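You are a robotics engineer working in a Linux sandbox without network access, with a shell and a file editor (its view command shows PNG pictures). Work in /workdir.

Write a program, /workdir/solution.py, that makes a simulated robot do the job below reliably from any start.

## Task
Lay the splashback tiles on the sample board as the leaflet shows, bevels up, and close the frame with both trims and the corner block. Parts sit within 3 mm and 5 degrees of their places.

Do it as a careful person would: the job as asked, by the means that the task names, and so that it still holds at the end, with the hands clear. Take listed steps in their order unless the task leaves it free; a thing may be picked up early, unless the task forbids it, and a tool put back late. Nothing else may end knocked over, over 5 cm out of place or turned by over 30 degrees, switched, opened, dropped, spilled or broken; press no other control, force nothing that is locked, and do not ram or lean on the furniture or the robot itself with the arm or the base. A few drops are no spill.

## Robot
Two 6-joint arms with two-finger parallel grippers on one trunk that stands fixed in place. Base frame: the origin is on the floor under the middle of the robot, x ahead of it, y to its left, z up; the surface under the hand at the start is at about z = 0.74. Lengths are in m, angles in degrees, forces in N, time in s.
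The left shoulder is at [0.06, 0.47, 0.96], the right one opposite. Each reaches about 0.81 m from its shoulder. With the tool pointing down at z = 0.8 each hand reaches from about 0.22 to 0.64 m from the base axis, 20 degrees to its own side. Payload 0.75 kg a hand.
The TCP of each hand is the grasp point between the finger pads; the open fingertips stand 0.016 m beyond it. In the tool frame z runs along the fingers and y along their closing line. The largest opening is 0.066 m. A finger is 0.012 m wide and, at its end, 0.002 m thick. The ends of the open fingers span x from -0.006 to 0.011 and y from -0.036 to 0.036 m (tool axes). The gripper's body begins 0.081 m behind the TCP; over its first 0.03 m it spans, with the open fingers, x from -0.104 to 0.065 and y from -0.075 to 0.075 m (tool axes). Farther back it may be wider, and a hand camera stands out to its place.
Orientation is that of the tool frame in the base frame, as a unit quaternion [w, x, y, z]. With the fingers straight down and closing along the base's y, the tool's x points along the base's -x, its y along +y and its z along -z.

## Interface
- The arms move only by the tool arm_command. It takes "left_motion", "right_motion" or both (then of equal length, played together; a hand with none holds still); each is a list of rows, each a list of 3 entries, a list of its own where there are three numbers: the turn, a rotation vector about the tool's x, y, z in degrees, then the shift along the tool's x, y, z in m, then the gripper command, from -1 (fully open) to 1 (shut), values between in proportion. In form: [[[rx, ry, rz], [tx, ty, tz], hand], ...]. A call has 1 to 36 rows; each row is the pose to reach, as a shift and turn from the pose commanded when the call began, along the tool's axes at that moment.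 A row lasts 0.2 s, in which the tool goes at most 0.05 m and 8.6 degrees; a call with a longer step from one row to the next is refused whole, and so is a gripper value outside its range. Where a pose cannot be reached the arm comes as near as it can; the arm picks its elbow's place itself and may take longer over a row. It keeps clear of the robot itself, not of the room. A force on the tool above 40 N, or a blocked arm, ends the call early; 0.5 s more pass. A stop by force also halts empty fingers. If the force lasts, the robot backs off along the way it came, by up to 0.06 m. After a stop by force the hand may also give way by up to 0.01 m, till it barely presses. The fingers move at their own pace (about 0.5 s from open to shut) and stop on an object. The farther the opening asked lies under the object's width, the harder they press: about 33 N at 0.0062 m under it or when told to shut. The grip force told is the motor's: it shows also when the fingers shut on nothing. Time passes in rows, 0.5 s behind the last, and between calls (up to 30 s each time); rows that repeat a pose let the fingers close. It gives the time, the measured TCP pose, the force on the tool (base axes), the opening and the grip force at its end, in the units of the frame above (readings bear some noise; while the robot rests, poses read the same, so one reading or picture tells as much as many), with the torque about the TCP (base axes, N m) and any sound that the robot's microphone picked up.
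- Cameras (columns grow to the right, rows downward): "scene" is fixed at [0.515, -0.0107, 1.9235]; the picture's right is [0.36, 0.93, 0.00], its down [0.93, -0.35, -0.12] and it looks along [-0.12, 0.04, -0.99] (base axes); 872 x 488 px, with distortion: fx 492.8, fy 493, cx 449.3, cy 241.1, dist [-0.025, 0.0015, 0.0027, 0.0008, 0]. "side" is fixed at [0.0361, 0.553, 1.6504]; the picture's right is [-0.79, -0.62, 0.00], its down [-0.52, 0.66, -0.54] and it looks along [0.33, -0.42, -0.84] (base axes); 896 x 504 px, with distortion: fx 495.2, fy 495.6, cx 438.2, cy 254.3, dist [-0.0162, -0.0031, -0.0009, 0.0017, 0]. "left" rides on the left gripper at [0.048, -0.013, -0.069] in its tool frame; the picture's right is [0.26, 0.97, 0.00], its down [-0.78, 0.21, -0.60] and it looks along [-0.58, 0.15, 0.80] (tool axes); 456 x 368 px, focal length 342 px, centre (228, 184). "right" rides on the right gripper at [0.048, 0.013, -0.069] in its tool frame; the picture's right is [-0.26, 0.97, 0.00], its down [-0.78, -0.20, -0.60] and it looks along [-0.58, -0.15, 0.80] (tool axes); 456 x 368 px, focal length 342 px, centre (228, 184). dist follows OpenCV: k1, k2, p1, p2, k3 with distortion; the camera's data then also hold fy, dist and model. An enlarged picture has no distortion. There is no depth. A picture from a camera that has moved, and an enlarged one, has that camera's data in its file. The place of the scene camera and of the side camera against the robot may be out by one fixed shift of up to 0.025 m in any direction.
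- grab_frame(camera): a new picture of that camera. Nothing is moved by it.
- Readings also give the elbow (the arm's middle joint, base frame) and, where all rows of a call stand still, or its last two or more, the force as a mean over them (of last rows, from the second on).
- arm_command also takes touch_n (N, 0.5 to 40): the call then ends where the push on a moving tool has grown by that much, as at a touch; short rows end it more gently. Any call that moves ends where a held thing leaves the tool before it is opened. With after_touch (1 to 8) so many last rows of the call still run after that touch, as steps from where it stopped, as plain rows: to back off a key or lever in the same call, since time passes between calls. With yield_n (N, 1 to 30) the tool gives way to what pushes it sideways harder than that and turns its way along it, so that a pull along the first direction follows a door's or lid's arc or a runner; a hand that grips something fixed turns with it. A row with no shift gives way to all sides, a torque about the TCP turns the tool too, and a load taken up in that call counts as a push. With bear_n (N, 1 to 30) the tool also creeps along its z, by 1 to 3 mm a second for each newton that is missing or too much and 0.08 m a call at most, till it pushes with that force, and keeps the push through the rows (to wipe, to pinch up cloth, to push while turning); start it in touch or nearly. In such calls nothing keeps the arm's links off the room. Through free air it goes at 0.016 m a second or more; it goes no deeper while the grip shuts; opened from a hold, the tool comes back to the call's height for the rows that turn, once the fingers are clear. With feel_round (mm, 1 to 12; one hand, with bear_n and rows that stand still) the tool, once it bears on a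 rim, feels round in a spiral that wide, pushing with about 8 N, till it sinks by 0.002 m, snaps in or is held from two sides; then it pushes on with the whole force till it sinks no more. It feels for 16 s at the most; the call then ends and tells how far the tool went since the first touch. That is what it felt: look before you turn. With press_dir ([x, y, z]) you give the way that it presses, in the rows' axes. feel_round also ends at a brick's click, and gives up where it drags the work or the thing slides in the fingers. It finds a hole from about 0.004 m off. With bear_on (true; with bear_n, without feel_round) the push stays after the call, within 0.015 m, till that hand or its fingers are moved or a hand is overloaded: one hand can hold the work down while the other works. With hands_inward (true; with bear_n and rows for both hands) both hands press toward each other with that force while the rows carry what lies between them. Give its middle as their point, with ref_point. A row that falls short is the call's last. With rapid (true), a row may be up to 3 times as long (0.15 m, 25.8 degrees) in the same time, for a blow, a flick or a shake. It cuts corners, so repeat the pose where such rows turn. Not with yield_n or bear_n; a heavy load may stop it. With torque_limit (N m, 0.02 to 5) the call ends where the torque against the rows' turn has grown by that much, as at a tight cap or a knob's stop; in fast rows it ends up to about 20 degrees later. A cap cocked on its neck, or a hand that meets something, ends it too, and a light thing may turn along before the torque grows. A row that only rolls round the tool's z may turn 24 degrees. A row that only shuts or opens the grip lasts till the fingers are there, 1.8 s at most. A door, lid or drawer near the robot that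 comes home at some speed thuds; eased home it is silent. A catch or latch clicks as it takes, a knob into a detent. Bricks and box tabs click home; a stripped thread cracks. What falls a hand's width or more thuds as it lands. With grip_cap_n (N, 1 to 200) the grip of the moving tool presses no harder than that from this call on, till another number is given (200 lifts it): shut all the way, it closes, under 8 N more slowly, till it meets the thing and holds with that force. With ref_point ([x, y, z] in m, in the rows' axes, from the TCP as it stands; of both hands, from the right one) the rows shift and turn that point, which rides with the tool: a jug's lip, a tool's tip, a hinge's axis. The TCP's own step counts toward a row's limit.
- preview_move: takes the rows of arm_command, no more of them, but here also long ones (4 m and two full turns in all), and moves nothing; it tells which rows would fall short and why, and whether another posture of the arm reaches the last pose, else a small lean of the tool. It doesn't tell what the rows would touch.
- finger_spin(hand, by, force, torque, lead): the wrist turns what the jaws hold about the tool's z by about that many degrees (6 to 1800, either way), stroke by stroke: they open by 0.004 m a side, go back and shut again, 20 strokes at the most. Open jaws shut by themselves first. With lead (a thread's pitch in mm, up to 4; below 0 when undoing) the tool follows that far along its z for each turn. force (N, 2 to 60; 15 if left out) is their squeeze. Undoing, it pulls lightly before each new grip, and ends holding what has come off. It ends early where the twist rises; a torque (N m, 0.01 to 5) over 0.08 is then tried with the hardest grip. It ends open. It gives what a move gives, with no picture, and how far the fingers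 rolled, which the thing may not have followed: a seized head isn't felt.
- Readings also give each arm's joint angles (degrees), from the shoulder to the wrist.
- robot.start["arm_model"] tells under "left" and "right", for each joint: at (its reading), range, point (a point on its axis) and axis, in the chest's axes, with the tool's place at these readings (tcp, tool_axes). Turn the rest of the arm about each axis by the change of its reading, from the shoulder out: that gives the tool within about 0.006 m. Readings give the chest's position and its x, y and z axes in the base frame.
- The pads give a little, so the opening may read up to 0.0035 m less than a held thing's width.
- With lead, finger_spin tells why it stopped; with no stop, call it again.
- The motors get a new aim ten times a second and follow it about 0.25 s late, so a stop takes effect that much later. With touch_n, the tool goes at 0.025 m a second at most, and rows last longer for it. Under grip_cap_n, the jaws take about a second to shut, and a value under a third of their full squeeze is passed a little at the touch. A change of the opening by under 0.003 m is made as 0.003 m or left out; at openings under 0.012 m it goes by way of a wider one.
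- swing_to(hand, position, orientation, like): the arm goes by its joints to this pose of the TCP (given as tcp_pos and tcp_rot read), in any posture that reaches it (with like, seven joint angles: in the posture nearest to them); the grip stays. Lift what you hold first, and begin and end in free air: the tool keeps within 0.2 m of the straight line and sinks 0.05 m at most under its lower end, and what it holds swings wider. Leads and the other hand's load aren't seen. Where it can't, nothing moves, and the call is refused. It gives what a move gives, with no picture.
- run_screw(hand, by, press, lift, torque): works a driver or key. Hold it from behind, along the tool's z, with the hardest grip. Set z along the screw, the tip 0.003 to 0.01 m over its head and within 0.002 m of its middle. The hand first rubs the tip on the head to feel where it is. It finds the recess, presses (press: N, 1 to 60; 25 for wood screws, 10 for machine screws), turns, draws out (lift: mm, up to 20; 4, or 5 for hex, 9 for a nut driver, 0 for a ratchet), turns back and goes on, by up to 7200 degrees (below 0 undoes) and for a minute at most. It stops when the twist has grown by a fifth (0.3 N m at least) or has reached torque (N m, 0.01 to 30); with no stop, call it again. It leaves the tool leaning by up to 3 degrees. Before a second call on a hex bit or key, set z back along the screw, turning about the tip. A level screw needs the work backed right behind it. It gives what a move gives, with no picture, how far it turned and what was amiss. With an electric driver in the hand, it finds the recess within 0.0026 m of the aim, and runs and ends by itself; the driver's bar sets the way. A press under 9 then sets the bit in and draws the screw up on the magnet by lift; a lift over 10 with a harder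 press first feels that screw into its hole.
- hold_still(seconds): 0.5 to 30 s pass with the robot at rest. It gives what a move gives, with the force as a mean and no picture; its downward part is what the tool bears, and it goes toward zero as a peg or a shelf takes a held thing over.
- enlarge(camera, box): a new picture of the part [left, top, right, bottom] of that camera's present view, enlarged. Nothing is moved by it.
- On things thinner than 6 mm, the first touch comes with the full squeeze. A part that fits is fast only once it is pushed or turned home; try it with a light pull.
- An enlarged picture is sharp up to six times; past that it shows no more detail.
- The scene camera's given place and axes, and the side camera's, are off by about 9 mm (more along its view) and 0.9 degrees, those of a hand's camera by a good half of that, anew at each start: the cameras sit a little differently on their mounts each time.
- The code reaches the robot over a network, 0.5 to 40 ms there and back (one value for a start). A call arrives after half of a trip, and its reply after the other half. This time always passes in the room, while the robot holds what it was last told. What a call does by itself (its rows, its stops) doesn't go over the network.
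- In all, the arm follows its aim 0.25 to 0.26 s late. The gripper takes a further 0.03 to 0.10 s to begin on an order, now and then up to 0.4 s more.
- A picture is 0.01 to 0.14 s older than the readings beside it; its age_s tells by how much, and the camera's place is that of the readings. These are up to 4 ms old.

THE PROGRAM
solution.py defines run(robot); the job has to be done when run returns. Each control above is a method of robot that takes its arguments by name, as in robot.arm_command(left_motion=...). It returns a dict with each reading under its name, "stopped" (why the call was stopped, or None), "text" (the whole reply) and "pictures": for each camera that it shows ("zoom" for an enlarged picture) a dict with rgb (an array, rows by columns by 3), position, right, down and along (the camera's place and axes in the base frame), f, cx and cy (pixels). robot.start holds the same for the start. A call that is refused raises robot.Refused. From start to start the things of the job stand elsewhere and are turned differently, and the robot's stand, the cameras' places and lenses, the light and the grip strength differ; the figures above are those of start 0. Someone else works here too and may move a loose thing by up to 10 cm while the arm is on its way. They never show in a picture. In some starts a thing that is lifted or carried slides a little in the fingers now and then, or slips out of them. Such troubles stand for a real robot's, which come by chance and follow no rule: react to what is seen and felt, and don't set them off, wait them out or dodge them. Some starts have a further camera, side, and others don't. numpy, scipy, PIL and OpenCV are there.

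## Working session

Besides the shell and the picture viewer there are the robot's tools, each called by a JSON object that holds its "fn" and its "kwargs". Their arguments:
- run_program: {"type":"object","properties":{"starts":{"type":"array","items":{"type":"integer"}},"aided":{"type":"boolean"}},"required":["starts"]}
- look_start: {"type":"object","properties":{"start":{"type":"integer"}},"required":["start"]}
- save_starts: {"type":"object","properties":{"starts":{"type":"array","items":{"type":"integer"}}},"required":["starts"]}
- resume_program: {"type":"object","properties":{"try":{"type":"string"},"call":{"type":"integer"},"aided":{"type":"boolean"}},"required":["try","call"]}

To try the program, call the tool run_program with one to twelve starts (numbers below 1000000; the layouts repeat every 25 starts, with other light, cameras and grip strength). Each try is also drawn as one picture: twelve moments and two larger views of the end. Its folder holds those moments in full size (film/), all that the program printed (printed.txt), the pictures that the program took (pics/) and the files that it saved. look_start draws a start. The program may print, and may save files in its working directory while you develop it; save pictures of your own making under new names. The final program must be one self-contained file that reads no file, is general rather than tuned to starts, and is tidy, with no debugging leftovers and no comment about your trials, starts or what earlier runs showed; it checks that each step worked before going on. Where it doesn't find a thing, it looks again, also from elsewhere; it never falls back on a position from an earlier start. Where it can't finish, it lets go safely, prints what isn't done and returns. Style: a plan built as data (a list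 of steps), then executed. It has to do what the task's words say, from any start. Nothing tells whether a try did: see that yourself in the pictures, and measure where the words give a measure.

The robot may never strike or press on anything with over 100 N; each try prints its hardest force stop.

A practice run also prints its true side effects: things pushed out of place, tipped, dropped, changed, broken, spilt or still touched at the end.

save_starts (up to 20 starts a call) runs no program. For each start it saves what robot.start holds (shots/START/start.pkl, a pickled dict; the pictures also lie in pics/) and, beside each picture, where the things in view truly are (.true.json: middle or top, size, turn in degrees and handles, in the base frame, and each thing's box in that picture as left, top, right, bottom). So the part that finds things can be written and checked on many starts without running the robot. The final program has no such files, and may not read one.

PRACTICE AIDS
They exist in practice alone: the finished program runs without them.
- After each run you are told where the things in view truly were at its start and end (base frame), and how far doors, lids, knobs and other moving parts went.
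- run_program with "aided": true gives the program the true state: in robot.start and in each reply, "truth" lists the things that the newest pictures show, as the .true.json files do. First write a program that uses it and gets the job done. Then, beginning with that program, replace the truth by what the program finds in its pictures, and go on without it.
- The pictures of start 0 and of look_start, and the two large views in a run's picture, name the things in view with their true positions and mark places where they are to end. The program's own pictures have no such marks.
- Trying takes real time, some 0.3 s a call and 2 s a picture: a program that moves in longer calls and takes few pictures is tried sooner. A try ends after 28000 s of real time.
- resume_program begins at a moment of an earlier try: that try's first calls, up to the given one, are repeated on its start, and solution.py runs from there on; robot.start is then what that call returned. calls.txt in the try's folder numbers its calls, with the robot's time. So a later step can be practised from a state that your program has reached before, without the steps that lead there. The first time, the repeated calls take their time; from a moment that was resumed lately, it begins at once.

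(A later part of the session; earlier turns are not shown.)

```bash
cd /workdir && cat src/a_base.py src/b_shapes.py src/c_fit.py
```

```text
"""Lays the splashback sample: four rows of tiles, then the corner block and both trims."""
import itertools
from dataclasses import dataclass, replace
from functools import cached_property, partial

import cv2
import numpy as np
from scipy.linalg import block_diag
from scipy.optimize import linprog
from scipy.spatial.transform import Rotation

MM = 1e-3
DEG = np.pi / 180
TABLE_Z = 0.74
UP = np.array([0.0, 0.0, 1.0])


# ---------------------------------------------------------------- geometry

def turn(vector):
    return cv2.Rodrigues(np.asarray(vector, float))[0]


def turn_vector(rotation):
    return Rotation.from_matrix(rotation).as_rotvec()


def rot_x(a):
    c, s = np.cos(a), np.sin(a)
    return np.array([[1, 0, 0], [0, c, -s], [0, s, c]])


def rot_y(a):
    c, s = np.cos(a), np.sin(a)
    return np.array([[c, 0, s], [0, 1, 0], [-s, 0, c]])


def rot_z(a):
    c, s = np.cos(a), np.sin(a)
    return np.array([[c, -s, 0], [s, c, 0], [0, 0, 1]])


def frame(rotation=None, place=(0, 0, 0)):
    pose = np.eye(4)
    if rotation is not None:
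        pose[:3, :3] = rotation
    pose[:3, 3] = place
    return pose


def flat(x, y, z, yaw=0.0):
    return frame(rot_z(yaw), (x, y, z))


def inverse(pose):
    return frame(pose[:3, :3].T, -pose[:3, :3].T @ pose[:3, 3])


def apply(pose, points):
    return np.asarray(points) @ pose[:3, :3].T + pose[:3, 3]


def shifted(pose, shift):
    return frame(pose[:3, :3], pose[:3, 3] + shift)


def nudged(pose, step):
    """The pose moved by step: a shift, then a turn about its own origin, both in outer axes."""
    return frame(turn(step[3:]) @ pose[:3, :3], pose[:3, 3] + step[:3])


def difference(pose, origin):
    """The step that nudges origin to pose."""
    return np.r_[pose[:3, 3] - origin[:3, 3], turn_vector(pose[:3, :3] @ origin[:3, :3].T)]


def rates(function, values):
    """How the pose that the function gives changes with each of the values."""
    pose = function(values)
    return np.array([difference(function(values + step), pose) / 1e-6 for step in np.eye(len(values)) * 1e-6]).T


def yaw_of(pose):
    return np.arctan2(pose[1, 0], pose[0, 0])


def wrap(angle, period=2 * np.pi):
    return (angle + period / 2) % period - period / 2


def unit(vector):
    return vector / (np.linalg.norm(vector, axis=-1, keepdims=True) + 1e-12)


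def heading(angle):
    return np.array([np.cos(angle), np.sin(angle), 0.0])


def lattice(xs, ys, zs):
    return list(itertools.product(np.linspace(*xs), np.linspace(*ys), np.linspace(*zs)))


def spread(shift, height, tilt, yaw):
    """Standard deviations of a step, from millimetres and degrees."""
    return np.array([shift * MM, shift * MM, height * MM, tilt * DEG, tilt * DEG, yaw * DEG])


# ---------------------------------------------------------------- the things of the job

# Tints as log(red / green), log(green / blue) under white light.
TINTS = {"wood": (0.20, 0.36), "neutral": (0.0, -0.02), "green": (-0.75, 0.30),
         "blue": (-0.28, -0.22), "oak": (0.33, 0.32), "brass": (0.08, 0.55)}


class Prism:
    """An upright convex solid whose top edge may be bevelled; stations line its sides."""

    def __init__(self, corners, bottom, top, tint, bevel=(0.0, 0.0), pitch=3 * MM):
        corners = np.asarray(corners, float)
        sides = np.roll(corners, -1, 0) - corners
        width, drop = bevel
        self.corners, self.bottom, self.top, self.tint = corners, bottom, top, tint
        normals, offsets = [UP, -UP], [top, -bottom]
        points, along, outward = [], [], []
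        for corner, side in zip(corners, sides):
            length = np.linalg.norm(side)
            tangent = np.r_[side / length, 0.0]
            out = np.cross(tangent, UP)
            start = np.r_[corner, 0.0]
            normals.append(out)
            offsets.append(out @ start)
            if width:
                slope = unit(out * drop + UP * width)
                normals.append(slope)
                offsets.append(slope @ (start + UP * (top - drop)))
            margin = min(length / 2, max(width, 1.5 * MM))
            for t in np.linspace(margin, length - margin, 1 + int((length - 2 * margin) / pitch)):
                foot = start + tangent * t
                crease = foot - out * width + UP * top if width else np.full(3, np.nan)
                points.append([foot + UP * bottom, foot + UP * (top - drop), crease])
                along.append(tangent)
                outward.append(out)
        self.normals, self.offsets = np.array(normals), np.array(offsets)
        self.points, self.along, self.outward = map(np.array, (points, along, outward))
        self.middle = np.r_[corners.mean(0), (bottom + top) / 2]
        self.radius = np.linalg.norm(np.c_[corners, np.full(len(corners), top)] - self.middle, axis=1).max()

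    def depth(self, points):
        """How far each point lies inside; negative outside."""
        return (self.offsets - points @ self.normals.T).min(-1)


def rectangle(x, y, length, width):
    return np.array([(-1, -1), (1, -1), (1, 1), (-1, 1)]) * (length / 2, width / 2) + (x, y)


def circle(x, y, radius, sides=8):
    angles = (np.arange(sides) + 0.5) * 2 * np.pi / sides
    return np.c_[np.cos(angles), np.sin(angles)] * radius / np.cos(np.pi / sides) + (x, y)


@dataclass(eq=False)
class Shape:
    """A thing's solids in its own frame: origin under its middle, x along its length."""
    solids: list
    size: tuple
    holes: tuple = ()

    @property
    def period(self):
        return np.pi / 2 if self.size[0] == self.size[1] else np.pi

    @property
    def turns(self):
        return [flat(0, 0, 0, yaw) for yaw in np.arange(0, 6.2, self.period)]

    @property
    def corners(self):
        return np.c_[self.solids[0].corners, np.zeros(4)]

    @cached_property
    def sole(self):
        """Points all over its underside, closer together than a pin is wide."""
        xs, ys = (np.linspace(-side / 2, side / 2, int(side / (4 * MM)) + 2) for side in self.size[:2])
        return np.array(list(itertools.product(xs, ys, [4 * MM])))


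def tile_shape(length, tint):
    size = (length, TILE_WIDTH, TILE_HEIGHT)
    return Shape([Prism(rectangle(0, 0, *size[:2]), 0, TILE_HEIGHT, tint, BEVEL)], size)


def trim_shape(length, width, tint, holes):
    solids = [Prism(rectangle(0, 0, length, width), 0, TRIM_HEIGHT, tint)]
    solids += [Prism(circle(x, 0, HOLE_RADIUS), TRIM_HEIGHT, TRIM_HEIGHT + 0.05 * MM, "hole")
               for x in holes]
    return Shape(solids, (length, width, TRIM_HEIGHT), holes)


def toppled_shape(shape):
    """A part on its side: a trim with its holes across it, the block with its hole along it."""
    length, width, height = shape.size
    size = (height, width, length) if length == width else (length, height, width)
    return Shape([Prism(rectangle(0, 0, *size[:2]), 0, size[2], shape.solids[0].tint)], size)


def board_shape():
    """Origin: on the table under the inner corner of the two fixed trims; x away, y left."""
    w, top = TRIM_WIDTH, SLAB + 13.1 * MM

    def box(near, far, right, left):
        return np.array([(near, right), (far, right), (far, left), (near, left)]) * MM

    solids = [Prism(box(-216.9, 15.9, -315.5, 15.9), 0, SLAB, "blue"),
              Prism(box(0.2, 15.8, -313.4, 15.8), SLAB, top, "oak"),
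              Prism(box(-214.6, -0.8, 0.2, 15.8), SLAB, top, "oak")]
    solids += [Prism(circle(x, y, PIN_RADIUS), SLAB, SLAB + PIN_HEIGHT, "brass", PIN_TIP)
               for x, y in PINS]
    solids += [Prism(circle(x, y, SCREW_RADIUS), top, top + 0.5 * MM, "neutral") for x, y in SCREWS]
    return Shape(solids, (DEPTH + 2 * w, SPAN + 2 * w, top))


def leaflet_shape():
    """The sheet on its stand, as a wedge: x away, y up, z to the right."""
    side = [(0, 0), (STAND_DEPTH, 0), SHEET_HEIGHT * SHEET_UP[::2]]
    return Shape([Prism(side, -SHEET_WIDTH / 2, SHEET_WIDTH / 2, "neutral")], (STAND_DEPTH, SHEET_HEIGHT, SHEET_WIDTH))


TILE_LENGTH, TILE_WIDTH, TILE_HEIGHT = 98.6 * MM, 49.15 * MM, 9.5 * MM
BEVEL = (6 * MM, 2.3 * MM)
TRIM_WIDTH, TRIM_HEIGHT, HOLE_RADIUS = 16 * MM, 13.4 * MM, 3.7 * MM
DEPTH, SPAN, SLAB = 199 * MM, 297.8 * MM, 11.6 * MM
PIN_RADIUS, PIN_HEIGHT, PIN_TIP = 2.9 * MM, 12 * MM, (1.3 * MM, 1.5 * MM)
LONG_HOLE, SHORT_HOLE = 110 * MM, 70 * MM
SCREW_RADIUS = 4 * MM
NEAR_LINE, RIGHT_LINE = -DEPTH - TRIM_WIDTH / 2, -SPAN - TRIM_WIDTH / 2
PINS = [(NEAR_LINE, RIGHT_LINE)] + [(NEAR_LINE, -SPAN / 2 + s * LONG_HOLE) for s in (-1, 1)] \
    + [(-DEPTH / 2 + s * SHORT_HOLE, RIGHT_LINE) for s in (-1, 1)]
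SHEET_WIDTH, SHEET_HEIGHT, SHEET_LEAN, STAND_DEPTH = 0.42, 0.302, 30 * DEG, 0.195
SHEET_UP = np.array([np.sin(SHEET_LEAN), 0, np.cos(SHEET_LEAN)])
SCREWS = np.array([(8, 8), (8, -148.9), (8, -297.8), (-199, 8)]) * MM
SHAPES = {"black tile": tile_shape(TILE_LENGTH, "neutral"),
          "grey tile": tile_shape(TILE_LENGTH, "neutral"),
          "green tile": tile_shape(TILE_LENGTH, "green"),
          "half tile": tile_shape(TILE_WIDTH, "neutral"),
          "long trim": trim_shape(296.5 * MM, TRIM_WIDTH, "oak", (-LONG_HOLE, LONG_HOLE)),
          "short trim": trim_shape(197.4 * MM, TRIM_WIDTH, "oak", (-SHORT_HOLE, SHORT_HOLE)),
          "corner block": trim_shape(15.5 * MM, 15.5 * MM, "brass", (0.0,)),
          "board": board_shape(),
          "leaflet": leaflet_shape()}
TOPPLED = {kind: toppled_shape(shape) for kind, shape in SHAPES.items() if shape.holes}


@dataclass(eq=False)
class Thing:
    """The share tells how much of its outline the last pictures of it bore out."""
    kind: str
    pose: np.ndarray
    toppled: bool = False
    share: float = 1.0

    @property
    def shape(self):
        return (TOPPLED if self.toppled else SHAPES)[self.kind]

    @property
    def place(self):
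        return self.pose[:3, 3]


# ---------------------------------------------------------------- fitting models to pictures

class View:
    """An undistorted picture, the pixels of it that are of use, and screens that may hide the work."""

    def __init__(self, picture):
        self.rgb = picture["rgb"].astype(np.float32)
        self.f, self.centre = picture["f"], np.array([picture["cx"], picture["cy"]]) - 0.5
        axes = np.array([picture[name] for name in ("right", "down", "along")], float).T
        self.given = frame(Rotation.from_matrix(axes).as_matrix(), picture["position"])
        self.clear, self.screens = np.ones(self.rgb.shape[:2], np.uint8), []

    def project(self, camera, points):
        local = (points - camera[:3, 3]) @ camera[:3, :3]
        return self.centre + self.f * local[..., :2] / np.maximum(local[..., 2:], 1e-3)

    def rays(self, camera, pixels):
        local = np.c_[(pixels - self.centre) / self.f, np.ones(len(pixels))]
        return unit(local @ camera[:3, :3].T)

    def hide(self, camera, points):
        outline = cv2.convexHull(np.clip(self.project(camera, points), -2e4, 2e4).astype(np.int32))
        cv2.fillConvexPoly(self.clear, outline, 0)

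    def sample(self, pixels, image=None):
        """Values of the image at pixels (rows by columns by 2); zero outside it."""
        image = self.rgb if image is None else image
        return cv2.remap(image, pixels.astype(np.float32), None, cv2.INTER_LINEAR)

    def shows(self, pixels):
        if pixels.size == 0:
            return np.zeros(pixels.shape[:-1], bool)
        pixels = np.nan_to_num(pixels, nan=-9.0)
        return self.sample(pixels.reshape(-1, 1, 2), self.clear).reshape(pixels.shape[:-1]) > 0


def tint_of(rgb):
    logs = np.log(rgb + 6.0)
    return logs[..., :2] - logs[..., 1:]


def cast(eye, rays, things, inset=0.0):
    """Distance to the first solid along each ray, and that solid's tint."""
    distance = np.full(len(rays), np.inf)
    tints = np.tile(TINTS["wood"], (len(rays), 1))
    for thing in things:
        origin = (eye - thing.place) @ thing.pose[:3, :3]
        local = rays @ thing.pose[:3, :3]
        for solid in thing.shape.solids:
            if solid.tint == "hole":
                continue
            to_middle = solid.middle - origin
            near = np.flatnonzero(to_middle @ to_middle - (local @ to_middle) ** 2 < solid.radius ** 2)
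            rate = local[near] @ solid.normals.T
            at = (solid.offsets - inset - solid.normals @ origin) / np.where(rate == 0, 1e-12, rate)
            enter = np.where(rate < 0, at, -np.inf).max(1)
            leave = np.where(rate >= 0, at, np.inf).min(1)
            hit = (enter < leave) & (enter > 0) & (enter < distance[near])
            distance[near[hit]] = enter[hit]
            tints[near[hit]] = TINTS[solid.tint]
    return distance, tints


def tops(points, things):
    """The height of the things over these points, or 0 where there is none."""
    eye = points.mean(0) + 50 * UP
    rays = unit(points - eye)
    return np.maximum(eye[2] + rays[:, 2] * cast(eye, rays, things)[0], 0)


@dataclass
class Edges:
    """Model points, each with the pixel and the normal of the picture edge found for it.

    A seam, a narrow gap, or a side seen against its own tint may show no edge; all other points are firm.
    """
    view: View
    owner: np.ndarray
    end: np.ndarray
    local: np.ndarray
    pixel: np.ndarray
    normal: np.ndarray
    weight: np.ndarray
    firm: np.ndarray


def find_edges(view, camera, things, reach):
    """Seeks every visible side of the things within reach pixels of where it is expected.

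    A side shows up to three parallel lines (foot, shoulder, top of the bevel), which are sought
    together, and only where the tint changes across them as the model says it should.
    """
    solids = [(i, thing, solid) for i, thing in enumerate(things) for solid in thing.shape.solids]
    owner = np.concatenate([np.full(len(s.points), i) for i, _, s in solids])
    end = np.concatenate([np.abs(s.outward[:, 0]) > 0.5 for _, _, s in solids])
    local = np.concatenate([s.points for _, _, s in solids])
    points = np.concatenate([apply(t.pose, s.points) for _, t, s in solids])
    along = np.concatenate([s.along @ t.pose[:3, :3].T for _, t, s in solids])
    inside = np.concatenate([np.tile(TINTS.get(s.tint, (np.nan, np.nan)), (len(s.points), 1))
                             for _, _, s in solids])
    eye = camera[:3, 3]
    pixels = view.project(camera, points)
    keep = view.shows(pixels[:, 1]) & ((points[:, 1] - eye) @ camera[:3, 2] > 0.03)
    owner, end, local, points, along, inside, pixels = (
        a[keep] for a in (owner, end, local, points, along, inside, pixels))
    rays = np.nan_to_num(points - eye).reshape(-1, 3)
    first, _ = cast(eye, unit(rays), things + view.screens, 0.3 * MM)
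    seen = (first > np.linalg.norm(rays, axis=1)).reshape(-1, 3) & ~np.isnan(points[..., 0])
    keep = seen[:, 1]
    owner, end, local, points, along, inside, pixels, seen = (
        a[keep] for a in (owner, end, local, points, along, inside, pixels, seen))
    pixel = pixels[:, 1]
    if len(pixel) == 0:
        return Edges(view, owner, end, local[:, 1], pixel, pixel, np.zeros(0), end)
    tangent = unit(view.project(camera, points[:, 1] + along * MM) - pixel)
    normal = np.c_[-tangent[:, 1], tangent[:, 0]]
    lines = np.where(seen, np.nan_to_num(((pixels - pixel[:, None]) * normal[:, None]).sum(-1)), 0)
    seen &= np.abs(lines) < 30
    lines = np.where(seen, lines, 0)
    outer = np.maximum(lines[:, 0], 0) + 2.5
    past = view.rays(camera, pixel + normal * outer[:, None])
    distance, outside = cast(eye, past, things + view.screens)
    abutting = eye[2] + past[:, 2] * distance > points[:, 0, 2] + 3 * MM
    shaded = ~abutting & (tops(points[:, 0] + np.cross(along, UP) * 6.5 * MM, things) > points[:, 0, 2] + 3 * MM)

    pad = int(np.abs(lines).max()) + 6
    steps = np.arange(-reach - pad, reach + pad + 0.1, 0.5)
    track = pixel[:, None] + normal[:, None] * steps[None, :, None]
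    profile = sum(view.sample(track + t * tangent[:, None]) for t in (-1.5, -0.5, 0.5, 1.5)) / 4
    free = view.sample(track, view.clear.astype(np.float32))
    slope = np.zeros(track.shape[:2], np.float32)
    slope[:, 2:-2] = np.linalg.norm(profile[:, 4:] - profile[:, :-4], axis=-1)
    slope = cv2.GaussianBlur(slope, (5, 1), 1.0) / (profile.mean((1, 2))[:, None] + 30)
    strength = np.sqrt(slope + 0.02) - np.sqrt(0.02)
    shifts = np.arange(-reach, reach + 0.1, 0.5)
    rows = np.tile(np.arange(len(pixel))[:, None], (1, len(shifts)))

    def at(image, offset):
        return view.sample(np.dstack([(shifts + offset[:, None] - steps[0]) * 2, rows]), image)

    score = sum(at(strength, lines[:, k]) * seen[:, k:k + 1] for k in range(3))
    within, beyond = at(profile, np.full(len(pixel), -2.0)), at(profile, outer)
    step = np.nan_to_num(outside - inside)
    size = np.linalg.norm(step, axis=1)[:, None]
    change = tint_of(beyond) - tint_of(within)
    share = (change * step[:, None]).sum(-1) / (size ** 2 + 1e-9)
    agreement = np.where(size > 0.1, np.clip((share - 0.15) / 0.4, 0, 1), 0.5)
    brighter = np.log((within.sum(-1) + 20) / (beyond.sum(-1) + 20))
    glare = (inside == TINTS["brass"]).all(1)[:, None] * np.clip(brighter / 0.2 - 0.3, 0, 1)
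    agreement = np.maximum(agreement, np.maximum(glare, 0.5 * shaded[:, None]))
    agreement = np.where(np.isnan(inside[:, :1]), np.minimum(np.abs(brighter) / 0.4, 1), agreement)
    score *= agreement * (at(free, np.full(len(pixel), -3.0)) > 0.99) * (at(free, outer + 1) > 0.99)
    best = np.argmax(score * np.exp(-0.5 * (shifts / reach) ** 2), 1)
    index = np.arange(len(best))
    left, peak, right = (score[index, np.clip(best + k, 0, len(shifts) - 1)] for k in (-1, 0, 1))
    fine = 0.5 * (left - right) / np.minimum(left - 2 * peak + right, -1e-6)
    shift = shifts[best] + 0.5 * np.clip(fine, -1, 1)
    weight = np.clip((peak - 0.08) / 0.3, 0, 1) * (best > 0) * (best < len(shifts) - 1)
    firm = (size[:, 0] > 0.1) & ~abutting & ~shaded | np.isnan(inside[:, 0])
    return Edges(view, owner, end, local[:, 1], pixel + normal * shift[:, None], normal, weight, firm)


@dataclass
class Fit:
    """For each thing, its stations [long sides, ends]: those in sight, those that tell, those on an edge."""
    camera: np.ndarray
    covariance: np.ndarray
    sighted: dict
    stations: dict
    matched: dict

    def share(self, *things):
        """The part of the things' visible outlines that lies on edges of the picture."""
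        return sum(self.matched[t].sum() for t in things) / max(sum(self.stations[t].sum() for t in things), 1)

    def confirms(self, thing, least=10):
        stations, matched = self.stations[thing], self.matched[thing]
        return matched.sum() >= max(least, 0.5 * self.sighted[thing].sum()) and self.share(thing) > 0.6 \
            and (matched >= 0.35 * stations - 0.5).all()

    def refutes(self, thing):
        return self.stations[thing].sum() >= 20 and self.share(thing) < 0.35


def fit(views, camera, covariance, things, doubts, reaches=(8, 4, 2), start=None, carried=False):
    """Adjusts the camera, and the things that have a doubt (in their own axes), to the views' edges.

    If the last thing is carried along with the camera, its doubt is that of its place in the hand.
    """
    free = [thing for thing in things if thing in doubts]
    priors = [camera] + [thing.pose for thing in free]
    axes = [block_diag(t.pose[:3, :3], t.pose[:3, :3]) / doubts[t] for t in free]
    information = block_diag(np.linalg.inv(covariance), *(a @ a.T for a in axes))
    if carried:
        link = np.eye(len(information))
        link[-6:, :6] = -rates(lambda step: nudged(camera, step) @ inverse(camera) @ priors[-1], np.zeros(6))
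        information = link.T @ information @ link
    column = np.array([6 + 6 * free.index(t) if t in free else -1 for t in things])
    camera = camera if start is None else start
    for reach in reaches:
        found = [find_edges(view, camera, things, reach) for view in views]
        for scale in (reach, reach / 2, reach / 3, reach / 3):
            now = [camera] + [thing.pose for thing in free]
            matrix = information.copy()
            pull = -information @ np.concatenate([difference(a, b) for a, b in zip(now, priors)])
            poses = np.array([thing.pose for thing in things])
            counts = np.zeros((3, len(things), 2))
            for edges in found:
                view, owner = edges.view, edges.owner
                arm = np.einsum("nij,nj->ni", poses[owner, :3, :3], edges.local)
                points = arm + poses[owner, :3, 3]
                seen = (points - camera[:3, 3]) @ camera[:3, :3]
                miss = ((view.project(camera, points) - edges.pixel) * edges.normal).sum(1)
                rate = np.c_[edges.normal, -(edges.normal * seen[:, :2]).sum(1) / seen[:, 2]]
                rate = rate * view.f / seen[:, 2:] @ camera[:3, :3].T
                jacobian = np.zeros((len(miss), len(pull)))
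                jacobian[:, :6] = -np.c_[rate, np.cross(points - camera[:3, 3], rate)]
                moving = np.flatnonzero(column[owner] >= 0)
                jacobian[moving[:, None], column[owner[moving], None] + np.arange(6)] = \
                    np.c_[rate, np.cross(arm, rate)][moving]
                weight = edges.weight * (edges.firm | (edges.weight > 0.45))
                weight /= (1 + (miss / scale) ** 2) ** 2 * max(scale, 1.0) ** 2
                matrix += jacobian.T @ (jacobian * weight[:, None])
                pull -= jacobian.T @ (weight * miss)
                hit = (edges.weight > 0.15) & (np.abs(miss) < np.maximum(1.2, 0.45 * MM * view.f / seen[:, 2]))
                for count, counted in zip(counts, (True, edges.firm | hit, hit)):
                    np.add.at(count, (owner, edges.end.astype(int)), counted)
            step = np.linalg.solve(matrix, pull).reshape(-1, 6)
            camera = nudged(camera, step[0])
            for thing, own in zip(free, step[1:]):
                thing.pose = nudged(thing.pose, own)
    return Fit(camera, np.linalg.inv(matrix)[:6, :6], *(dict(zip(things, count)) for count in counts))


def align_roughly(view, camera, things, step=5, margin=14):
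    """The camera, turned so that the tints of the model lie best on those of the picture."""
    height, width = (n // step for n in view.clear.shape)
    columns, rows = (np.arange(-margin, n + margin) * step + (step - 1) / 2 for n in (width, height))
    pixels = np.dstack(np.meshgrid(columns, rows))
    _, tints = cast(camera[:3, 3], view.rays(camera, pixels.reshape(-1, 2)), things + view.screens)
    model = cv2.GaussianBlur(np.float32(tints.reshape(pixels.shape)), (0, 0), 1.0)
    inner = pixels[margin:-margin, margin:-margin]
    seen = tint_of(view.sample(inner, cv2.blur(view.rgb, (step, step))))
    score = cv2.matchTemplate(model, seen, cv2.TM_CCOEFF_NORMED, mask=np.float32(view.shows(inner)))
    row, column = np.unravel_index(np.argmax(np.nan_to_num(score, nan=-1, posinf=-1, neginf=-1)), score.shape)
    right, down = (np.array([column, row]) - margin) * step / view.f * 0.9
    return camera @ frame(turn([-down, right, 0]))
```

```bash
cd /workdir && cat src/d1_find.py src/d2_room.py
```

```text
# ---------------------------------------------------------------- finding things on the table

CELL, MAP_Z = 2 * MM, TABLE_Z + 9 * MM


class TableMap:
    """The views laid flat on the table: rows run along x, columns along y."""

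    def __init__(self, views, camera, low, high):
        self.low = np.array(low, float)
        xs, ys = (np.arange(a, b, CELL / 2) + CELL / 4 for a, b in zip(low, high))
        xs, ys = xs[:len(xs) // 2 * 2], ys[:len(ys) // 2 * 2]
        grid = np.dstack(np.meshgrid(xs, ys, indexing="ij") + (np.full((len(xs), len(ys)), MAP_Z),))
        rgb, known = np.zeros(grid.shape, np.float32), np.zeros(grid.shape[:2], np.float32)
        for view in sorted(views, key=lambda v: v.f):
            pixels = view.project(camera, grid)
            covered = view.sample(pixels, view.clear.astype(np.float32)) > 0.999
            rgb[covered], known[covered] = view.sample(pixels)[covered], 1
        self.rgb, known = (cv2.resize(a, None, fx=0.5, fy=0.5, interpolation=cv2.INTER_AREA) for a in (rgb, known))
        self.known = known > 0.99
        self.tint, self.new_edges = tint_of(self.rgb), np.zeros(known.shape, np.float32)
        warm = self.known & (self.tint.sum(-1) > np.percentile(self.tint.sum(-1)[self.known], 50)) \
            & (self.tint[..., 0] > 0)
        self.tint += np.float32(TINTS["wood"]) - np.median(self.tint[warm], 0)
        self.shine = np.log((self.rgb.sum(-1) + 20) / (np.median(self.rgb[warm].sum(-1)) + 20))

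    def point(self, cell):
        return self.low + (np.array(cell) + 0.5) * CELL

    def cells(self, points):
        return (np.asarray(points)[..., :2] - self.low) / CELL - 0.5

    def likeness(self, tint):
        """1 where the map has this tint, 0 where it is wood or unknown; glare may bleach brass."""
        red, yellow = np.moveaxis(self.tint - np.float32(TINTS["wood"]), -1, 0)
        brass = np.min([(yellow - 1.8 * red) / 0.3, yellow / 0.1 + 1.5, red / 0.1 + 3.5, self.shine / 0.2 + 3], 0)
        value = {"neutral": np.minimum(-(red + yellow) / 0.3, (red + 0.42) / 0.1),
                 "green": np.minimum((-red - 0.25) / 0.15, (yellow + 0.45) / 0.1),
                 "blue": np.minimum(-red / 0.3, (-yellow - 0.35) / 0.15),
                 "oak": (red - 0.3 * yellow) / 0.14,
                 "brass": np.maximum(brass, np.minimum(-red, self.shine) / 0.13)}[tint]
        return np.clip(value, 0, 1) * self.known

    def search(self, tint, size, yaws, count=1):
        """The best places (score, x, y, yaw) of a rectangle of this tint, set off from around it."""
        likeness = self.likeness(tint).astype(np.float32)
        half = int(np.hypot(*size[:2]) / 2 / CELL) + 6
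        offsets = np.dstack(np.mgrid[-half:half + 1, -half:half + 1]) * CELL
        best, best_yaw = np.full(likeness.shape, -1.0, np.float32), np.zeros(likeness.shape)
        for yaw in yaws:
            out = (np.abs(offsets @ rot_z(yaw)[:2, :2]) - np.array(size[:2]) / 2).max(-1)
            core, rim, ring = out < -1 * MM, np.abs(out) < 1.2 * MM, (out > 2 * MM) & (out < 8 * MM)
            score = cv2.filter2D(likeness, -1, np.float32(core / core.sum() - ring / ring.sum()),
                                 borderType=cv2.BORDER_REPLICATE)
            score += cv2.filter2D(self.new_edges, -1, np.float32(rim / rim.sum()))
            best_yaw[score > best] = yaw
            best = np.maximum(best, score)
        places = []
        for _ in range(count):
            cell = np.unravel_index(np.argmax(best), best.shape)
            places.append((float(best[cell]), *self.point(cell), best_yaw[cell]))
            outline = rectangle(0, 0, *np.add(size[:2], size[1] * 0.8))
            self.paint(best, flat(*places[-1][1:3], 0, best_yaw[cell]), outline, -1)
        return places

    def paint(self, image, pose, outline, value):
        corners = apply(pose, np.c_[outline, np.zeros(len(outline))])
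        cv2.fillConvexPoly(image, np.int32(np.round(self.cells(corners)[:, ::-1])), value)

    def blank_unchanged(self, before):
        """Paints as bare wood all that looks as it did before, and notes the edges that were not there then."""
        def edges(rgb):
            return cv2.morphologyEx(np.log(rgb + 20), cv2.MORPH_GRADIENT, np.ones((2, 2))).max(-1)

        self.new_edges = np.clip((edges(self.rgb) - edges(before) - 0.03) / 0.1, 0, 1) * self.known
        change = cv2.blur(np.log((self.rgb + 20) / (before + 20)) * self.known[..., None], (2, 2))
        changed = cv2.morphologyEx(np.uint8(np.abs(change).max(-1) > 0.08), cv2.MORPH_CLOSE, np.ones((19, 19)))
        self.tint[changed == 0] = TINTS["wood"]

    def blank(self, pose, solid):
        """Paints a solid that is accounted for as bare wood."""
        middle = solid.corners.mean(0)
        self.paint(self.tint, pose, solid.corners + np.sign(solid.corners - middle) * 2 * MM, TINTS["wood"])


# ---------------------------------------------------------------- the room, by the scene camera

WORK_AREA = np.array([(0.17, -0.72), (0.97, 0.68)])
SCENE_FOCUS = 1500
CLUTTER_HEIGHT = 0.16
STOCK = {"black tile": 5, "grey tile": 4, "green tile": 1, "half tile": 4,
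         "long trim": 1, "short trim": 1, "corner block": 1}
SURE_SHARE = 0.8
LYING, ASKEW = spread(6, 0.01, 0.01, 4), spread(6, 5, 6, 5)
KNOWN = np.diag(spread(0.01, 0.01, 0.001, 0.001) ** 2)


class Trouble(Exception):
    """Something is not as planned; the room has to be looked at again."""


def near_misses(pose, shape):
    """The pose, and others near it from which a fit may begin."""
    swing = min(25 * DEG, 8 * MM / shape.size[0])
    misses = [(0, 0, 0), (0, 0, 1), (0, 0, -1), (0, -4, 0), (0, 4, 0), (-6, 0, 0), (6, 0, 0)]
    misses += [(0, -13, 0), (0, 13, 0), (-13, 0, 0), (13, 0, 0)] if shape.holes else []
    return [pose @ flat(along * MM, across * MM, 0, turned * swing) for along, across, turned in misses]


def overlap(part, other):
    """The least level shift that takes a part out of another thing, pins apart."""
    points, shift = apply(inverse(other.pose) @ part.pose, part.shape.sole), np.zeros(3)
    for solid in other.shape.solids[:3]:
        sides = solid.normals[:, 2] == 0
        depths = solid.offsets[sides] - points[solid.depth(points) > 0] @ solid.normals[sides].T - 0.3 * MM
        depths = depths.max(0, initial=0)
        shift += solid.normals[sides][np.argmin(depths)] * depths.min()
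    return other.pose[:3, :3] @ shift * (1, 1, 0)


def clashes(part, other):
    """Whether a part would have to lie in another thing, or be that very thing."""
    return np.linalg.norm(overlap(part, other)) > 2.5 * MM \
        or other.kind != "board" and np.linalg.norm((other.place - part.place)[:2]) < 6 * MM


def sheet_outline(margin):
    """Points round the leaflet's sheet, in the frame of the middle of its foot."""
    corners = rectangle(SHEET_HEIGHT / 2, 0, SHEET_HEIGHT + 2 * margin, SHEET_WIDTH + 2 * margin)
    points = np.vstack([np.linspace(a, b, 30, False) for a, b in zip(corners, np.roll(corners, -1, 0))])
    return points[:, :1] * SHEET_UP + points[:, 1:] * (0, 1, 0) + 4 * MM * UP


def find_leaflet(table, eye, board):
    """The pose of the leaflet that stands behind the board, by the outline of its paper."""
    paper = cv2.blur(np.float32(table.likeness("neutral")), (3, 3))
    feet = np.array([(x, y, 0) for x in np.arange(15, 130, 3) for y in np.arange(-300, 0, 4)]) * MM
    feet, best = apply(board.pose, feet), (-np.inf, None)
    for yaw in yaw_of(board.pose) + np.arange(-16, 17, 1.5) * DEG:
        rays = feet[:, None] + np.vstack([sheet_outline(-5 * MM), sheet_outline(5 * MM)]) @ rot_z(yaw).T - eye
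        cells = np.float32(table.cells(eye + rays * (MAP_Z - eye[2]) / rays[..., 2:])[..., ::-1])
        inner, outer = np.split(cv2.remap(paper, cells, None, cv2.INTER_NEAREST), 2, 1)
        known = np.split(cv2.remap(np.uint8(table.known), cells, None, cv2.INTER_NEAREST), 2, 1)[1]
        score = ((inner - outer) * known).sum(1)
        best = max(best, (score.max(), flat(*feet[np.argmax(score)], yaw)), key=lambda pair: pair[0])
    return best[1]


def find_clutter(table, board, parts):
    """Upright solids round the grey things bigger than a tile, such as cartons, that stand behind the board."""
    for part in parts:
        table.blank(part.pose, part.shape.solids[0])
    grey = cv2.morphologyEx(np.uint8(table.likeness("neutral") > 0.5), cv2.MORPH_OPEN, np.ones((4, 4)))
    grey[:int(table.cells(board.place + 0.1)[0])] = 0
    grey = cv2.morphologyEx(grey, cv2.MORPH_CLOSE, cv2.getStructuringElement(cv2.MORPH_ELLIPSE, (25, 25)))
    hulls = [cv2.convexHull(outline, clockwise=True)[:, 0, ::-1]
             for outline in cv2.findContours(grey, cv2.RETR_EXTERNAL, cv2.CHAIN_APPROX_SIMPLE)[0]]
    return [Prism(table.point(hull), 0, TABLE_Z + CLUTTER_HEIGHT, "neutral") for hull in hulls
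            if np.ptp(hull, axis=0).max() * CELL > 1.15 * TILE_LENGTH]


def lightness(views, camera, tile):
    """Brightness of a tile's faces against its surroundings; gloss only ever adds, so the darker ones count."""
    x, y = np.array(tile.shape.size[:2]) / 2 - BEVEL[0] / 2
    line, z = np.linspace(-0.8, 0.8, 12), TILE_HEIGHT - BEVEL[1] / 2
    faces = [[(t * x, s * y, z) for t in line] for s in (-1, 1)] + [[(s * x, t * y, z) for t in line] for s in (-1, 1)]
    faces.append([(t * x * 0.8, t * y * 0.8, TILE_HEIGHT) for t in line])
    view = max(views, key=lambda v: v.shows(v.project(camera, apply(tile.pose, faces))).sum())
    pixels = view.project(camera, apply(tile.pose, faces))
    shades = sorted(np.median(face[shown]) for face, shown in zip(view.sample(pixels).mean(-1), view.shows(pixels))
                    if shown.any())
    around = view.rgb[::4, ::4].reshape(-1, 3)
    wood = around[np.abs(tint_of(around) - TINTS["wood"]).max(1) < 0.15]
    return shades[len(shades) // 4] / np.median(wood.mean(1))


def find_hole(view, camera, pose):
    """The middle, in this pose's axes, of the dark disc in oak near its origin; None if it is hidden."""
    offsets = np.array(lattice((-14, 14, 113), (-4, 4, 33), (0, 0, 1))) * MM
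    ring = np.array([heading(angle) for angle in np.arange(16) * np.pi / 8])
    inner, outer, wood = (view.sample(view.project(camera, apply(pose, offsets[:, None] + ring * radius)))
                          for radius in HOLE_RADIUS + np.array([-0.7, 0.7, 1.8]) * MM)
    contrast = np.minimum(np.log((outer.sum(-1) + 20) / (inner.sum(-1) + 20)), 1) * (tint_of(wood)[..., 0] > 0.15)
    best = np.argmax(contrast.sum(1))
    return offsets[best, :2] if (contrast[best] > 0.25).sum() >= 13 else None


class Room:
    """The board, the leaflet and the parts, as far as they have been seen."""

    def __init__(self, robot):
        self.robot, self.whole = robot, View(robot.start["pictures"]["scene"])
        self.camera = self.whole.given
        self.board = self.leaflet = self.front = self.memory = None
        self.parts, self.lost, self.clutter, self.stale = [], [], [], True

    @property
    def things(self):
        return [self.board] + self.parts

    def mask(self, view, camera):
        foot = np.array([(x, y, 0) for x in (0, STAND_DEPTH) for y in (-SHEET_WIDTH / 2, SHEET_WIDTH / 2)])
        points = apply(self.leaflet, np.vstack([sheet_outline(4 * MM), foot]))
        ahead = points[(points - camera[:3, 3]) @ camera[:3, 2] > 0.03]
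        if len(ahead) > 2:
            view.hide(camera, ahead)

    def photograph(self, low, high, focus=SCENE_FOCUS):
        """Enlarged views from the scene camera that together show this part of the table."""
        size = np.array(self.whole.clear.shape[::-1])
        box = size * max(self.whole.f / focus, 1 / 6)
        grid = [(x, y, TABLE_Z) for x in np.linspace(low[0], high[0], 30) for y in np.linspace(low[1], high[1], 50)]
        pixels = self.whole.project(self.camera, np.array(grid))
        pixels = np.clip(pixels[((pixels > -10) & (pixels < size + 10)).all(1)], 0, size)
        if len(pixels) == 0:
            return []
        first, last = pixels.min(0), pixels.max(0) - box
        counts = np.ceil(np.maximum(last - first, 0) / (0.9 * box)).astype(int) + 1
        lines = [np.linspace(a, b, n) if n > 1 else [(a + b) / 2] for a, b, n in zip(first, last, counts)]
        views = []
        for corner in np.clip(list(itertools.product(*lines)), 0, size - box):
            if (np.abs(pixels - corner - box / 2) < 0.45 * box).all(1).any():
                reply = self.robot.enlarge(camera="scene", box=[int(v) for v in (*corner, *(corner + box))])
                views.append(View(reply["pictures"]["zoom"]))
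        return views

    def find_board(self, views):
        table = TableMap(views, self.camera, *WORK_AREA)
        size = np.array([DEPTH, SPAN]) + TRIM_WIDTH
        _, x, y, yaw = table.search("blue", size, np.arange(-10, 11, 2) * DEG)[0]
        board = Thing("board", flat(x, y, TABLE_Z, yaw) @ flat(*size / 2, 0))
        found = fit(views, self.camera, np.diag(spread(10, 20, 1, 1) ** 2), [board], {board: LYING}, (10, 6, 3, 2, 2))
        if not found.confirms(board):
            raise Trouble("the board is not seen")
        self.board, self.camera = board, found.camera
        self.leaflet = find_leaflet(TableMap(views, self.camera, WORK_AREA[0], WORK_AREA[1] + (0.2, 0)),
                                    self.camera[:3, 3], board)

    def support(self, point):
        """The height of the table, or of the slab, under a point."""
        on_slab = self.board.shape.solids[0].depth(np.r_[apply(inverse(self.board.pose), point)[:2], SLAB / 2]) > 0
        return TABLE_Z + SLAB * on_slab

    def resting(self, part, things):
        """The pose in which the part comes to rest, about where it is, on the table and on these things."""
        shape, level = part.shape, flat(*part.place[:2], TABLE_Z, yaw_of(part.pose))
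        points = shape.sole * np.r_[1 - 5 * MM / np.array(shape.size[:2]), 0]
        for x in shape.holes:
            points = points[np.hypot(points[:, 0] - x, points[:, 1]) > HOLE_RADIUS + 1.5 * MM]
        heights = np.maximum(tops(apply(level, points), things) - TABLE_Z, 0)
        along, across, height = linprog([0, 0, 1], -(points + UP), -heights, bounds=(None, None)).x
        return level @ frame(rot_y(-np.arctan(along)) @ rot_x(np.arctan(across)), height * UP)

    def levelled(self, pose):
        """The pose laid flat on the table or the slab."""
        return flat(*pose[:2, 3], self.support(pose[:3, 3]), yaw_of(pose))

    def rests(self, part):
        """Whether the part lies flat on the table or the slab."""
        return np.abs(apply(part.pose, part.shape.corners)[:, 2] - self.support(part.place)).max() < 2.5 * MM

    @property
    def ceiling(self):
        """The height above which the hand and its load may travel."""
        return TABLE_Z + SLAB + TRIM_HEIGHT + 14 * MM

    def headroom(self, points):
        """How far the points stay from the leaflet and the other tall things."""
        local = apply(inverse(self.leaflet), points)
        gap = np.max([-local @ rot_y(SHEET_LEAN)[:, 0], np.abs(local[:, 1]) - SHEET_WIDTH / 2,
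                      local[:, 2] - SHEET_HEIGHT * SHEET_UP[2]], 0).min()
        return min([gap] + [-solid.depth(points).max() for solid in self.clutter]) - 6 * MM

    def clearance(self, points, level, *skipped):
        """How far the points stay from all that rises above this level."""
        gap = self.headroom(points) if points[:, 2].min() > level - 1.5 * MM else -np.inf
        points = points[points[:, 2] < level + 50 * MM]
        middle = points.mean(0)
        radius = np.linalg.norm(points - middle, axis=1).max() + 15 * MM
        for thing in self.things:
            origin = (middle - thing.place) @ thing.pose[:3, :3]
            for solid in thing.shape.solids if thing not in skipped else ():
                if thing.place[2] + solid.top > level + 2 * MM \
                        and np.linalg.norm(origin - solid.middle) < radius + solid.radius:
                    gap = min(gap, -solid.depth((points - thing.place) @ thing.pose[:3, :3]).max())
        return gap

    def weigh(self, views, camera, part, others, below):
        """Fits a part as it would rest on the lower things; tells how well the pictures bear it out.

        It cannot lie steeply, nor in other things, nor on them with an outline that is really theirs.
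        """
        for reaches in ((6, 3), (3, 2)):
            part.pose = self.resting(part, below)
            found = fit(views, camera, KNOWN, others + [part], {part: LYING}, reaches)
        steep = part.pose[2, 2] < 0.7
        part.share = min(found.share(part), 0.5 if steep else 1)
        merit = found.matched[part].sum() * part.share
        if steep or not found.confirms(part) or any(clashes(part, other) for other in others):
            return 0
        if self.rests(part):
            return merit
        bare = fit(views, camera, KNOWN, others, {}, (2,))
        covered = sum((bare.matched[thing] - found.matched[thing]).sum() for thing in below[1:]
                      if abs(wrap(yaw_of(thing.pose) - yaw_of(part.pose), np.pi / 2)) < 4 * DEG)
        return 0.85 * merit if covered < merit / 3 else 0

    def examine(self, views, camera, kind, start):
        """The part of this kind that lies about here, if the pictures bear it out.

        The fits begin round the start, and then round the best of them.
        """
        shape = SHAPES[kind]
        views = [v for v in views if v.shows(v.project(camera, apply(start, shape.corners))).any()]
        others = [t for t in self.things if np.linalg.norm(t.place - start[:3, 3]) < 0.25 or t is self.board]
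        below = [t for t in others if t.place[2] < start[2, 3] - 2 * MM or t is self.board]
        postures = [(start, False)] + [(start @ turned, True) for turned in shape.turns[:len(shape.turns) // 2]
                                       if kind in TOPPLED]
        misses, results, plain = near_misses(np.eye(4), shape), [], False
        for middle, toppled in postures if views else ():
            best = Thing(kind, middle, share=0)
            for index, miss in enumerate(misses + misses[1:]):
                part = Thing(kind, (middle if index < len(misses) else best.pose) @ miss, toppled)
                merit = self.weigh(views, camera, part, others, below)
                results += [(merit * (0.9 if results else 1), part)] * bool(merit)
                best, plain = max(best, part, key=lambda thing: thing.share), plain or part.share > 0.9
                if plain or best.share < 0.25:
                    break
        return max(results, key=lambda pair: pair[0])[1] if results else None

    def missing(self, *kinds):
        return sum(STOCK[kind] for kind in kinds) - sum(part.kind in kinds for part in self.parts)

    def unsure(self, *kinds):
        """How many parts of these kinds are missing or doubtful."""
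        return self.missing(*kinds) + sum(part.kind in kinds and part.share < SURE_SHARE for part in self.parts)

    def admit(self, part):
        """Adds a part that was missing; one that is clearly seen also takes the place of a doubtful one."""
        weakest = min((old for old in self.parts if old.kind == part.kind), key=lambda old: old.share, default=part)
        if self.missing(part.kind):
            self.parts.append(part)
        elif weakest.share < SURE_SHARE < part.share - 0.05:
            self.parts[self.parts.index(weakest)] = part

    def forget(self, part):
        self.parts.remove(part)
        self.lost.append(part)

    def search(self, views, camera, before=None, strict=False):
        """Seeks the parts that are unsure: beside the known ones, or where it looked otherwise before.

        A strict search admits only parts that are clearly seen to lie flat.
        """
        table, settled = TableMap(views, camera, *WORK_AREA), []
        if before is not None:
            table.blank_unchanged(before)
            settled = list(self.parts)
        for kinds in (("grey tile", "black tile"), ("green tile",), ("half tile",),
                      ("long trim",), ("short trim",), ("corner block",)):
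            if not self.unsure(*kinds):
                continue
            for part in set(self.parts) - set(settled):
                table.blank(part.pose, part.shape.solids[0])
            shape, wanted = SHAPES[kinds[0]], [kind for kind in kinds if self.unsure(kind)]
            for solid in self.board.shape.solids[1:3] if shape.holes else ():
                table.blank(self.board.pose, solid)
            yaws = np.arange(0, shape.period, min(10 * DEG, 8 * MM / shape.size[0]))
            for score, x, y, yaw in table.search(shape.solids[0].tint, shape.size, yaws, self.unsure(*kinds) + 8):
                ray = camera[:3, 3] - (x, y, MAP_Z)
                top = max(tops(np.array([(x, y, MAP_Z)]), self.things)[0], TABLE_Z) + shape.size[2]
                start = flat(*(x, y) + ray[:2] * (top - MAP_Z) / ray[2], self.ceiling, yaw)
                part = score > 0.3 and self.unsure(*kinds) and self.examine(views, camera, wanted[0], start)
                if part and (not strict or part.share > SURE_SHARE and self.rests(part)):
                    part.kind = wanted[len(wanted) > 1 and int(lightness(views, camera, part) < 0.87)]
                    self.admit(part)

    def refine(self, trim):
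        """Improves a held trim's pose by those of its holes that the arm does not hide."""
        rows, misses = [np.diag(1 / np.array([6 * MM, 0.5 * MM, 0.25 * DEG]))], [np.zeros(3)]
        for x in trim.shape.holes:
            mouth = trim.pose @ flat(x, 0, TRIM_HEIGHT)
            view, *_ = self.photograph(mouth[:2, 3] - 0.01, mouth[:2, 3] + 0.01, 2 * SCENE_FOCUS)
            offset = find_hole(view, self.camera, mouth)
            if offset is not None:
                rows.append(np.array([(1, 0, 0), (0, 1, x)]) / (0.3 * MM))
                misses.append(offset / (0.3 * MM))
        along, across, yaw = np.linalg.lstsq(np.vstack(rows), np.concatenate(misses), rcond=None)[0]
        trim.pose = trim.pose @ flat(along, across, 0, yaw)

    def recheck(self, views):
        """Brings the parts that these views show up to date, drops those that are gone, and parts any that overlap."""
        def shown(part):
            corners = apply(part.pose, part.shape.corners)
            return np.any([view.shows(view.project(self.camera, corners)) for view in views], 0).mean() > 0.7

        parts = list(filter(shown, self.parts))
        found = fit(views, self.camera, KNOWN, self.things, dict.fromkeys(parts, LYING), (5, 3, 2))
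        for part in sorted((part for part in parts if found.stations[part].sum() >= 10), key=found.share):
            part.share = found.share(part)
            if part.share < 0.9 or not self.rests(part):
                self.parts.remove(part)
                better = self.examine(views, self.camera, part.kind, part.pose)
                (self.parts if better or found.confirms(part) else self.lost).append(better or part)
        for part, other in 4 * list(itertools.permutations(self.things, 2)):
            if part in parts:
                part.pose = shifted(part.pose, overlap(part, other) / 2)

    def recall(self, views):
        """Seeks the lost parts where they were last seen, since something may only have covered them."""
        for part in self.lost:
            again = self.missing(part.kind) and self.examine(views, self.camera, part.kind, part.pose)
            self.parts += [again] if again else []

    def survey(self, points=None):
        """Looks at the table round these points, or at all of it, and seeks what is missing."""
        views = self.photograph(*WORK_AREA if points is None else (points.min(0), points.max(0)))
        first, unsure = self.board is None, self.unsure(*STOCK)
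        if first:
            self.find_board(views)
        for view in views:
            self.mask(view, self.camera)
        if self.missing(*STOCK) and not first:
            self.recall(views)
            self.search(views, self.camera, self.memory)
        self.recheck(views)
        short = self.missing(*STOCK)
        if short and not first:
            self.search(views, self.camera, self.memory)
        if self.unsure(*STOCK) and (short or points is None):
            self.search(views, self.camera)
        self.stale = points is not None and (self.stale or self.unsure(*STOCK) > unsure)
        table = TableMap(views, self.camera, *WORK_AREA)
        if first:
            self.camera = fit(views, self.camera, np.diag(spread(1, 10, 0.7, 0.01) ** 2), self.things,
                              dict.fromkeys(self.things, LYING), (4, 2, 2)).camera
            self.front = min(apply(t.pose, t.shape.corners)[:, 0].min() for t in self.things)
            self.memory = TableMap(views, self.camera, *WORK_AREA).rgb
        elif not self.missing(*STOCK):
            self.memory[table.known], self.lost = table.rgb[table.known], []
        if points is None:
            self.clutter = find_clutter(table, self.board, self.parts)
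        return views
```

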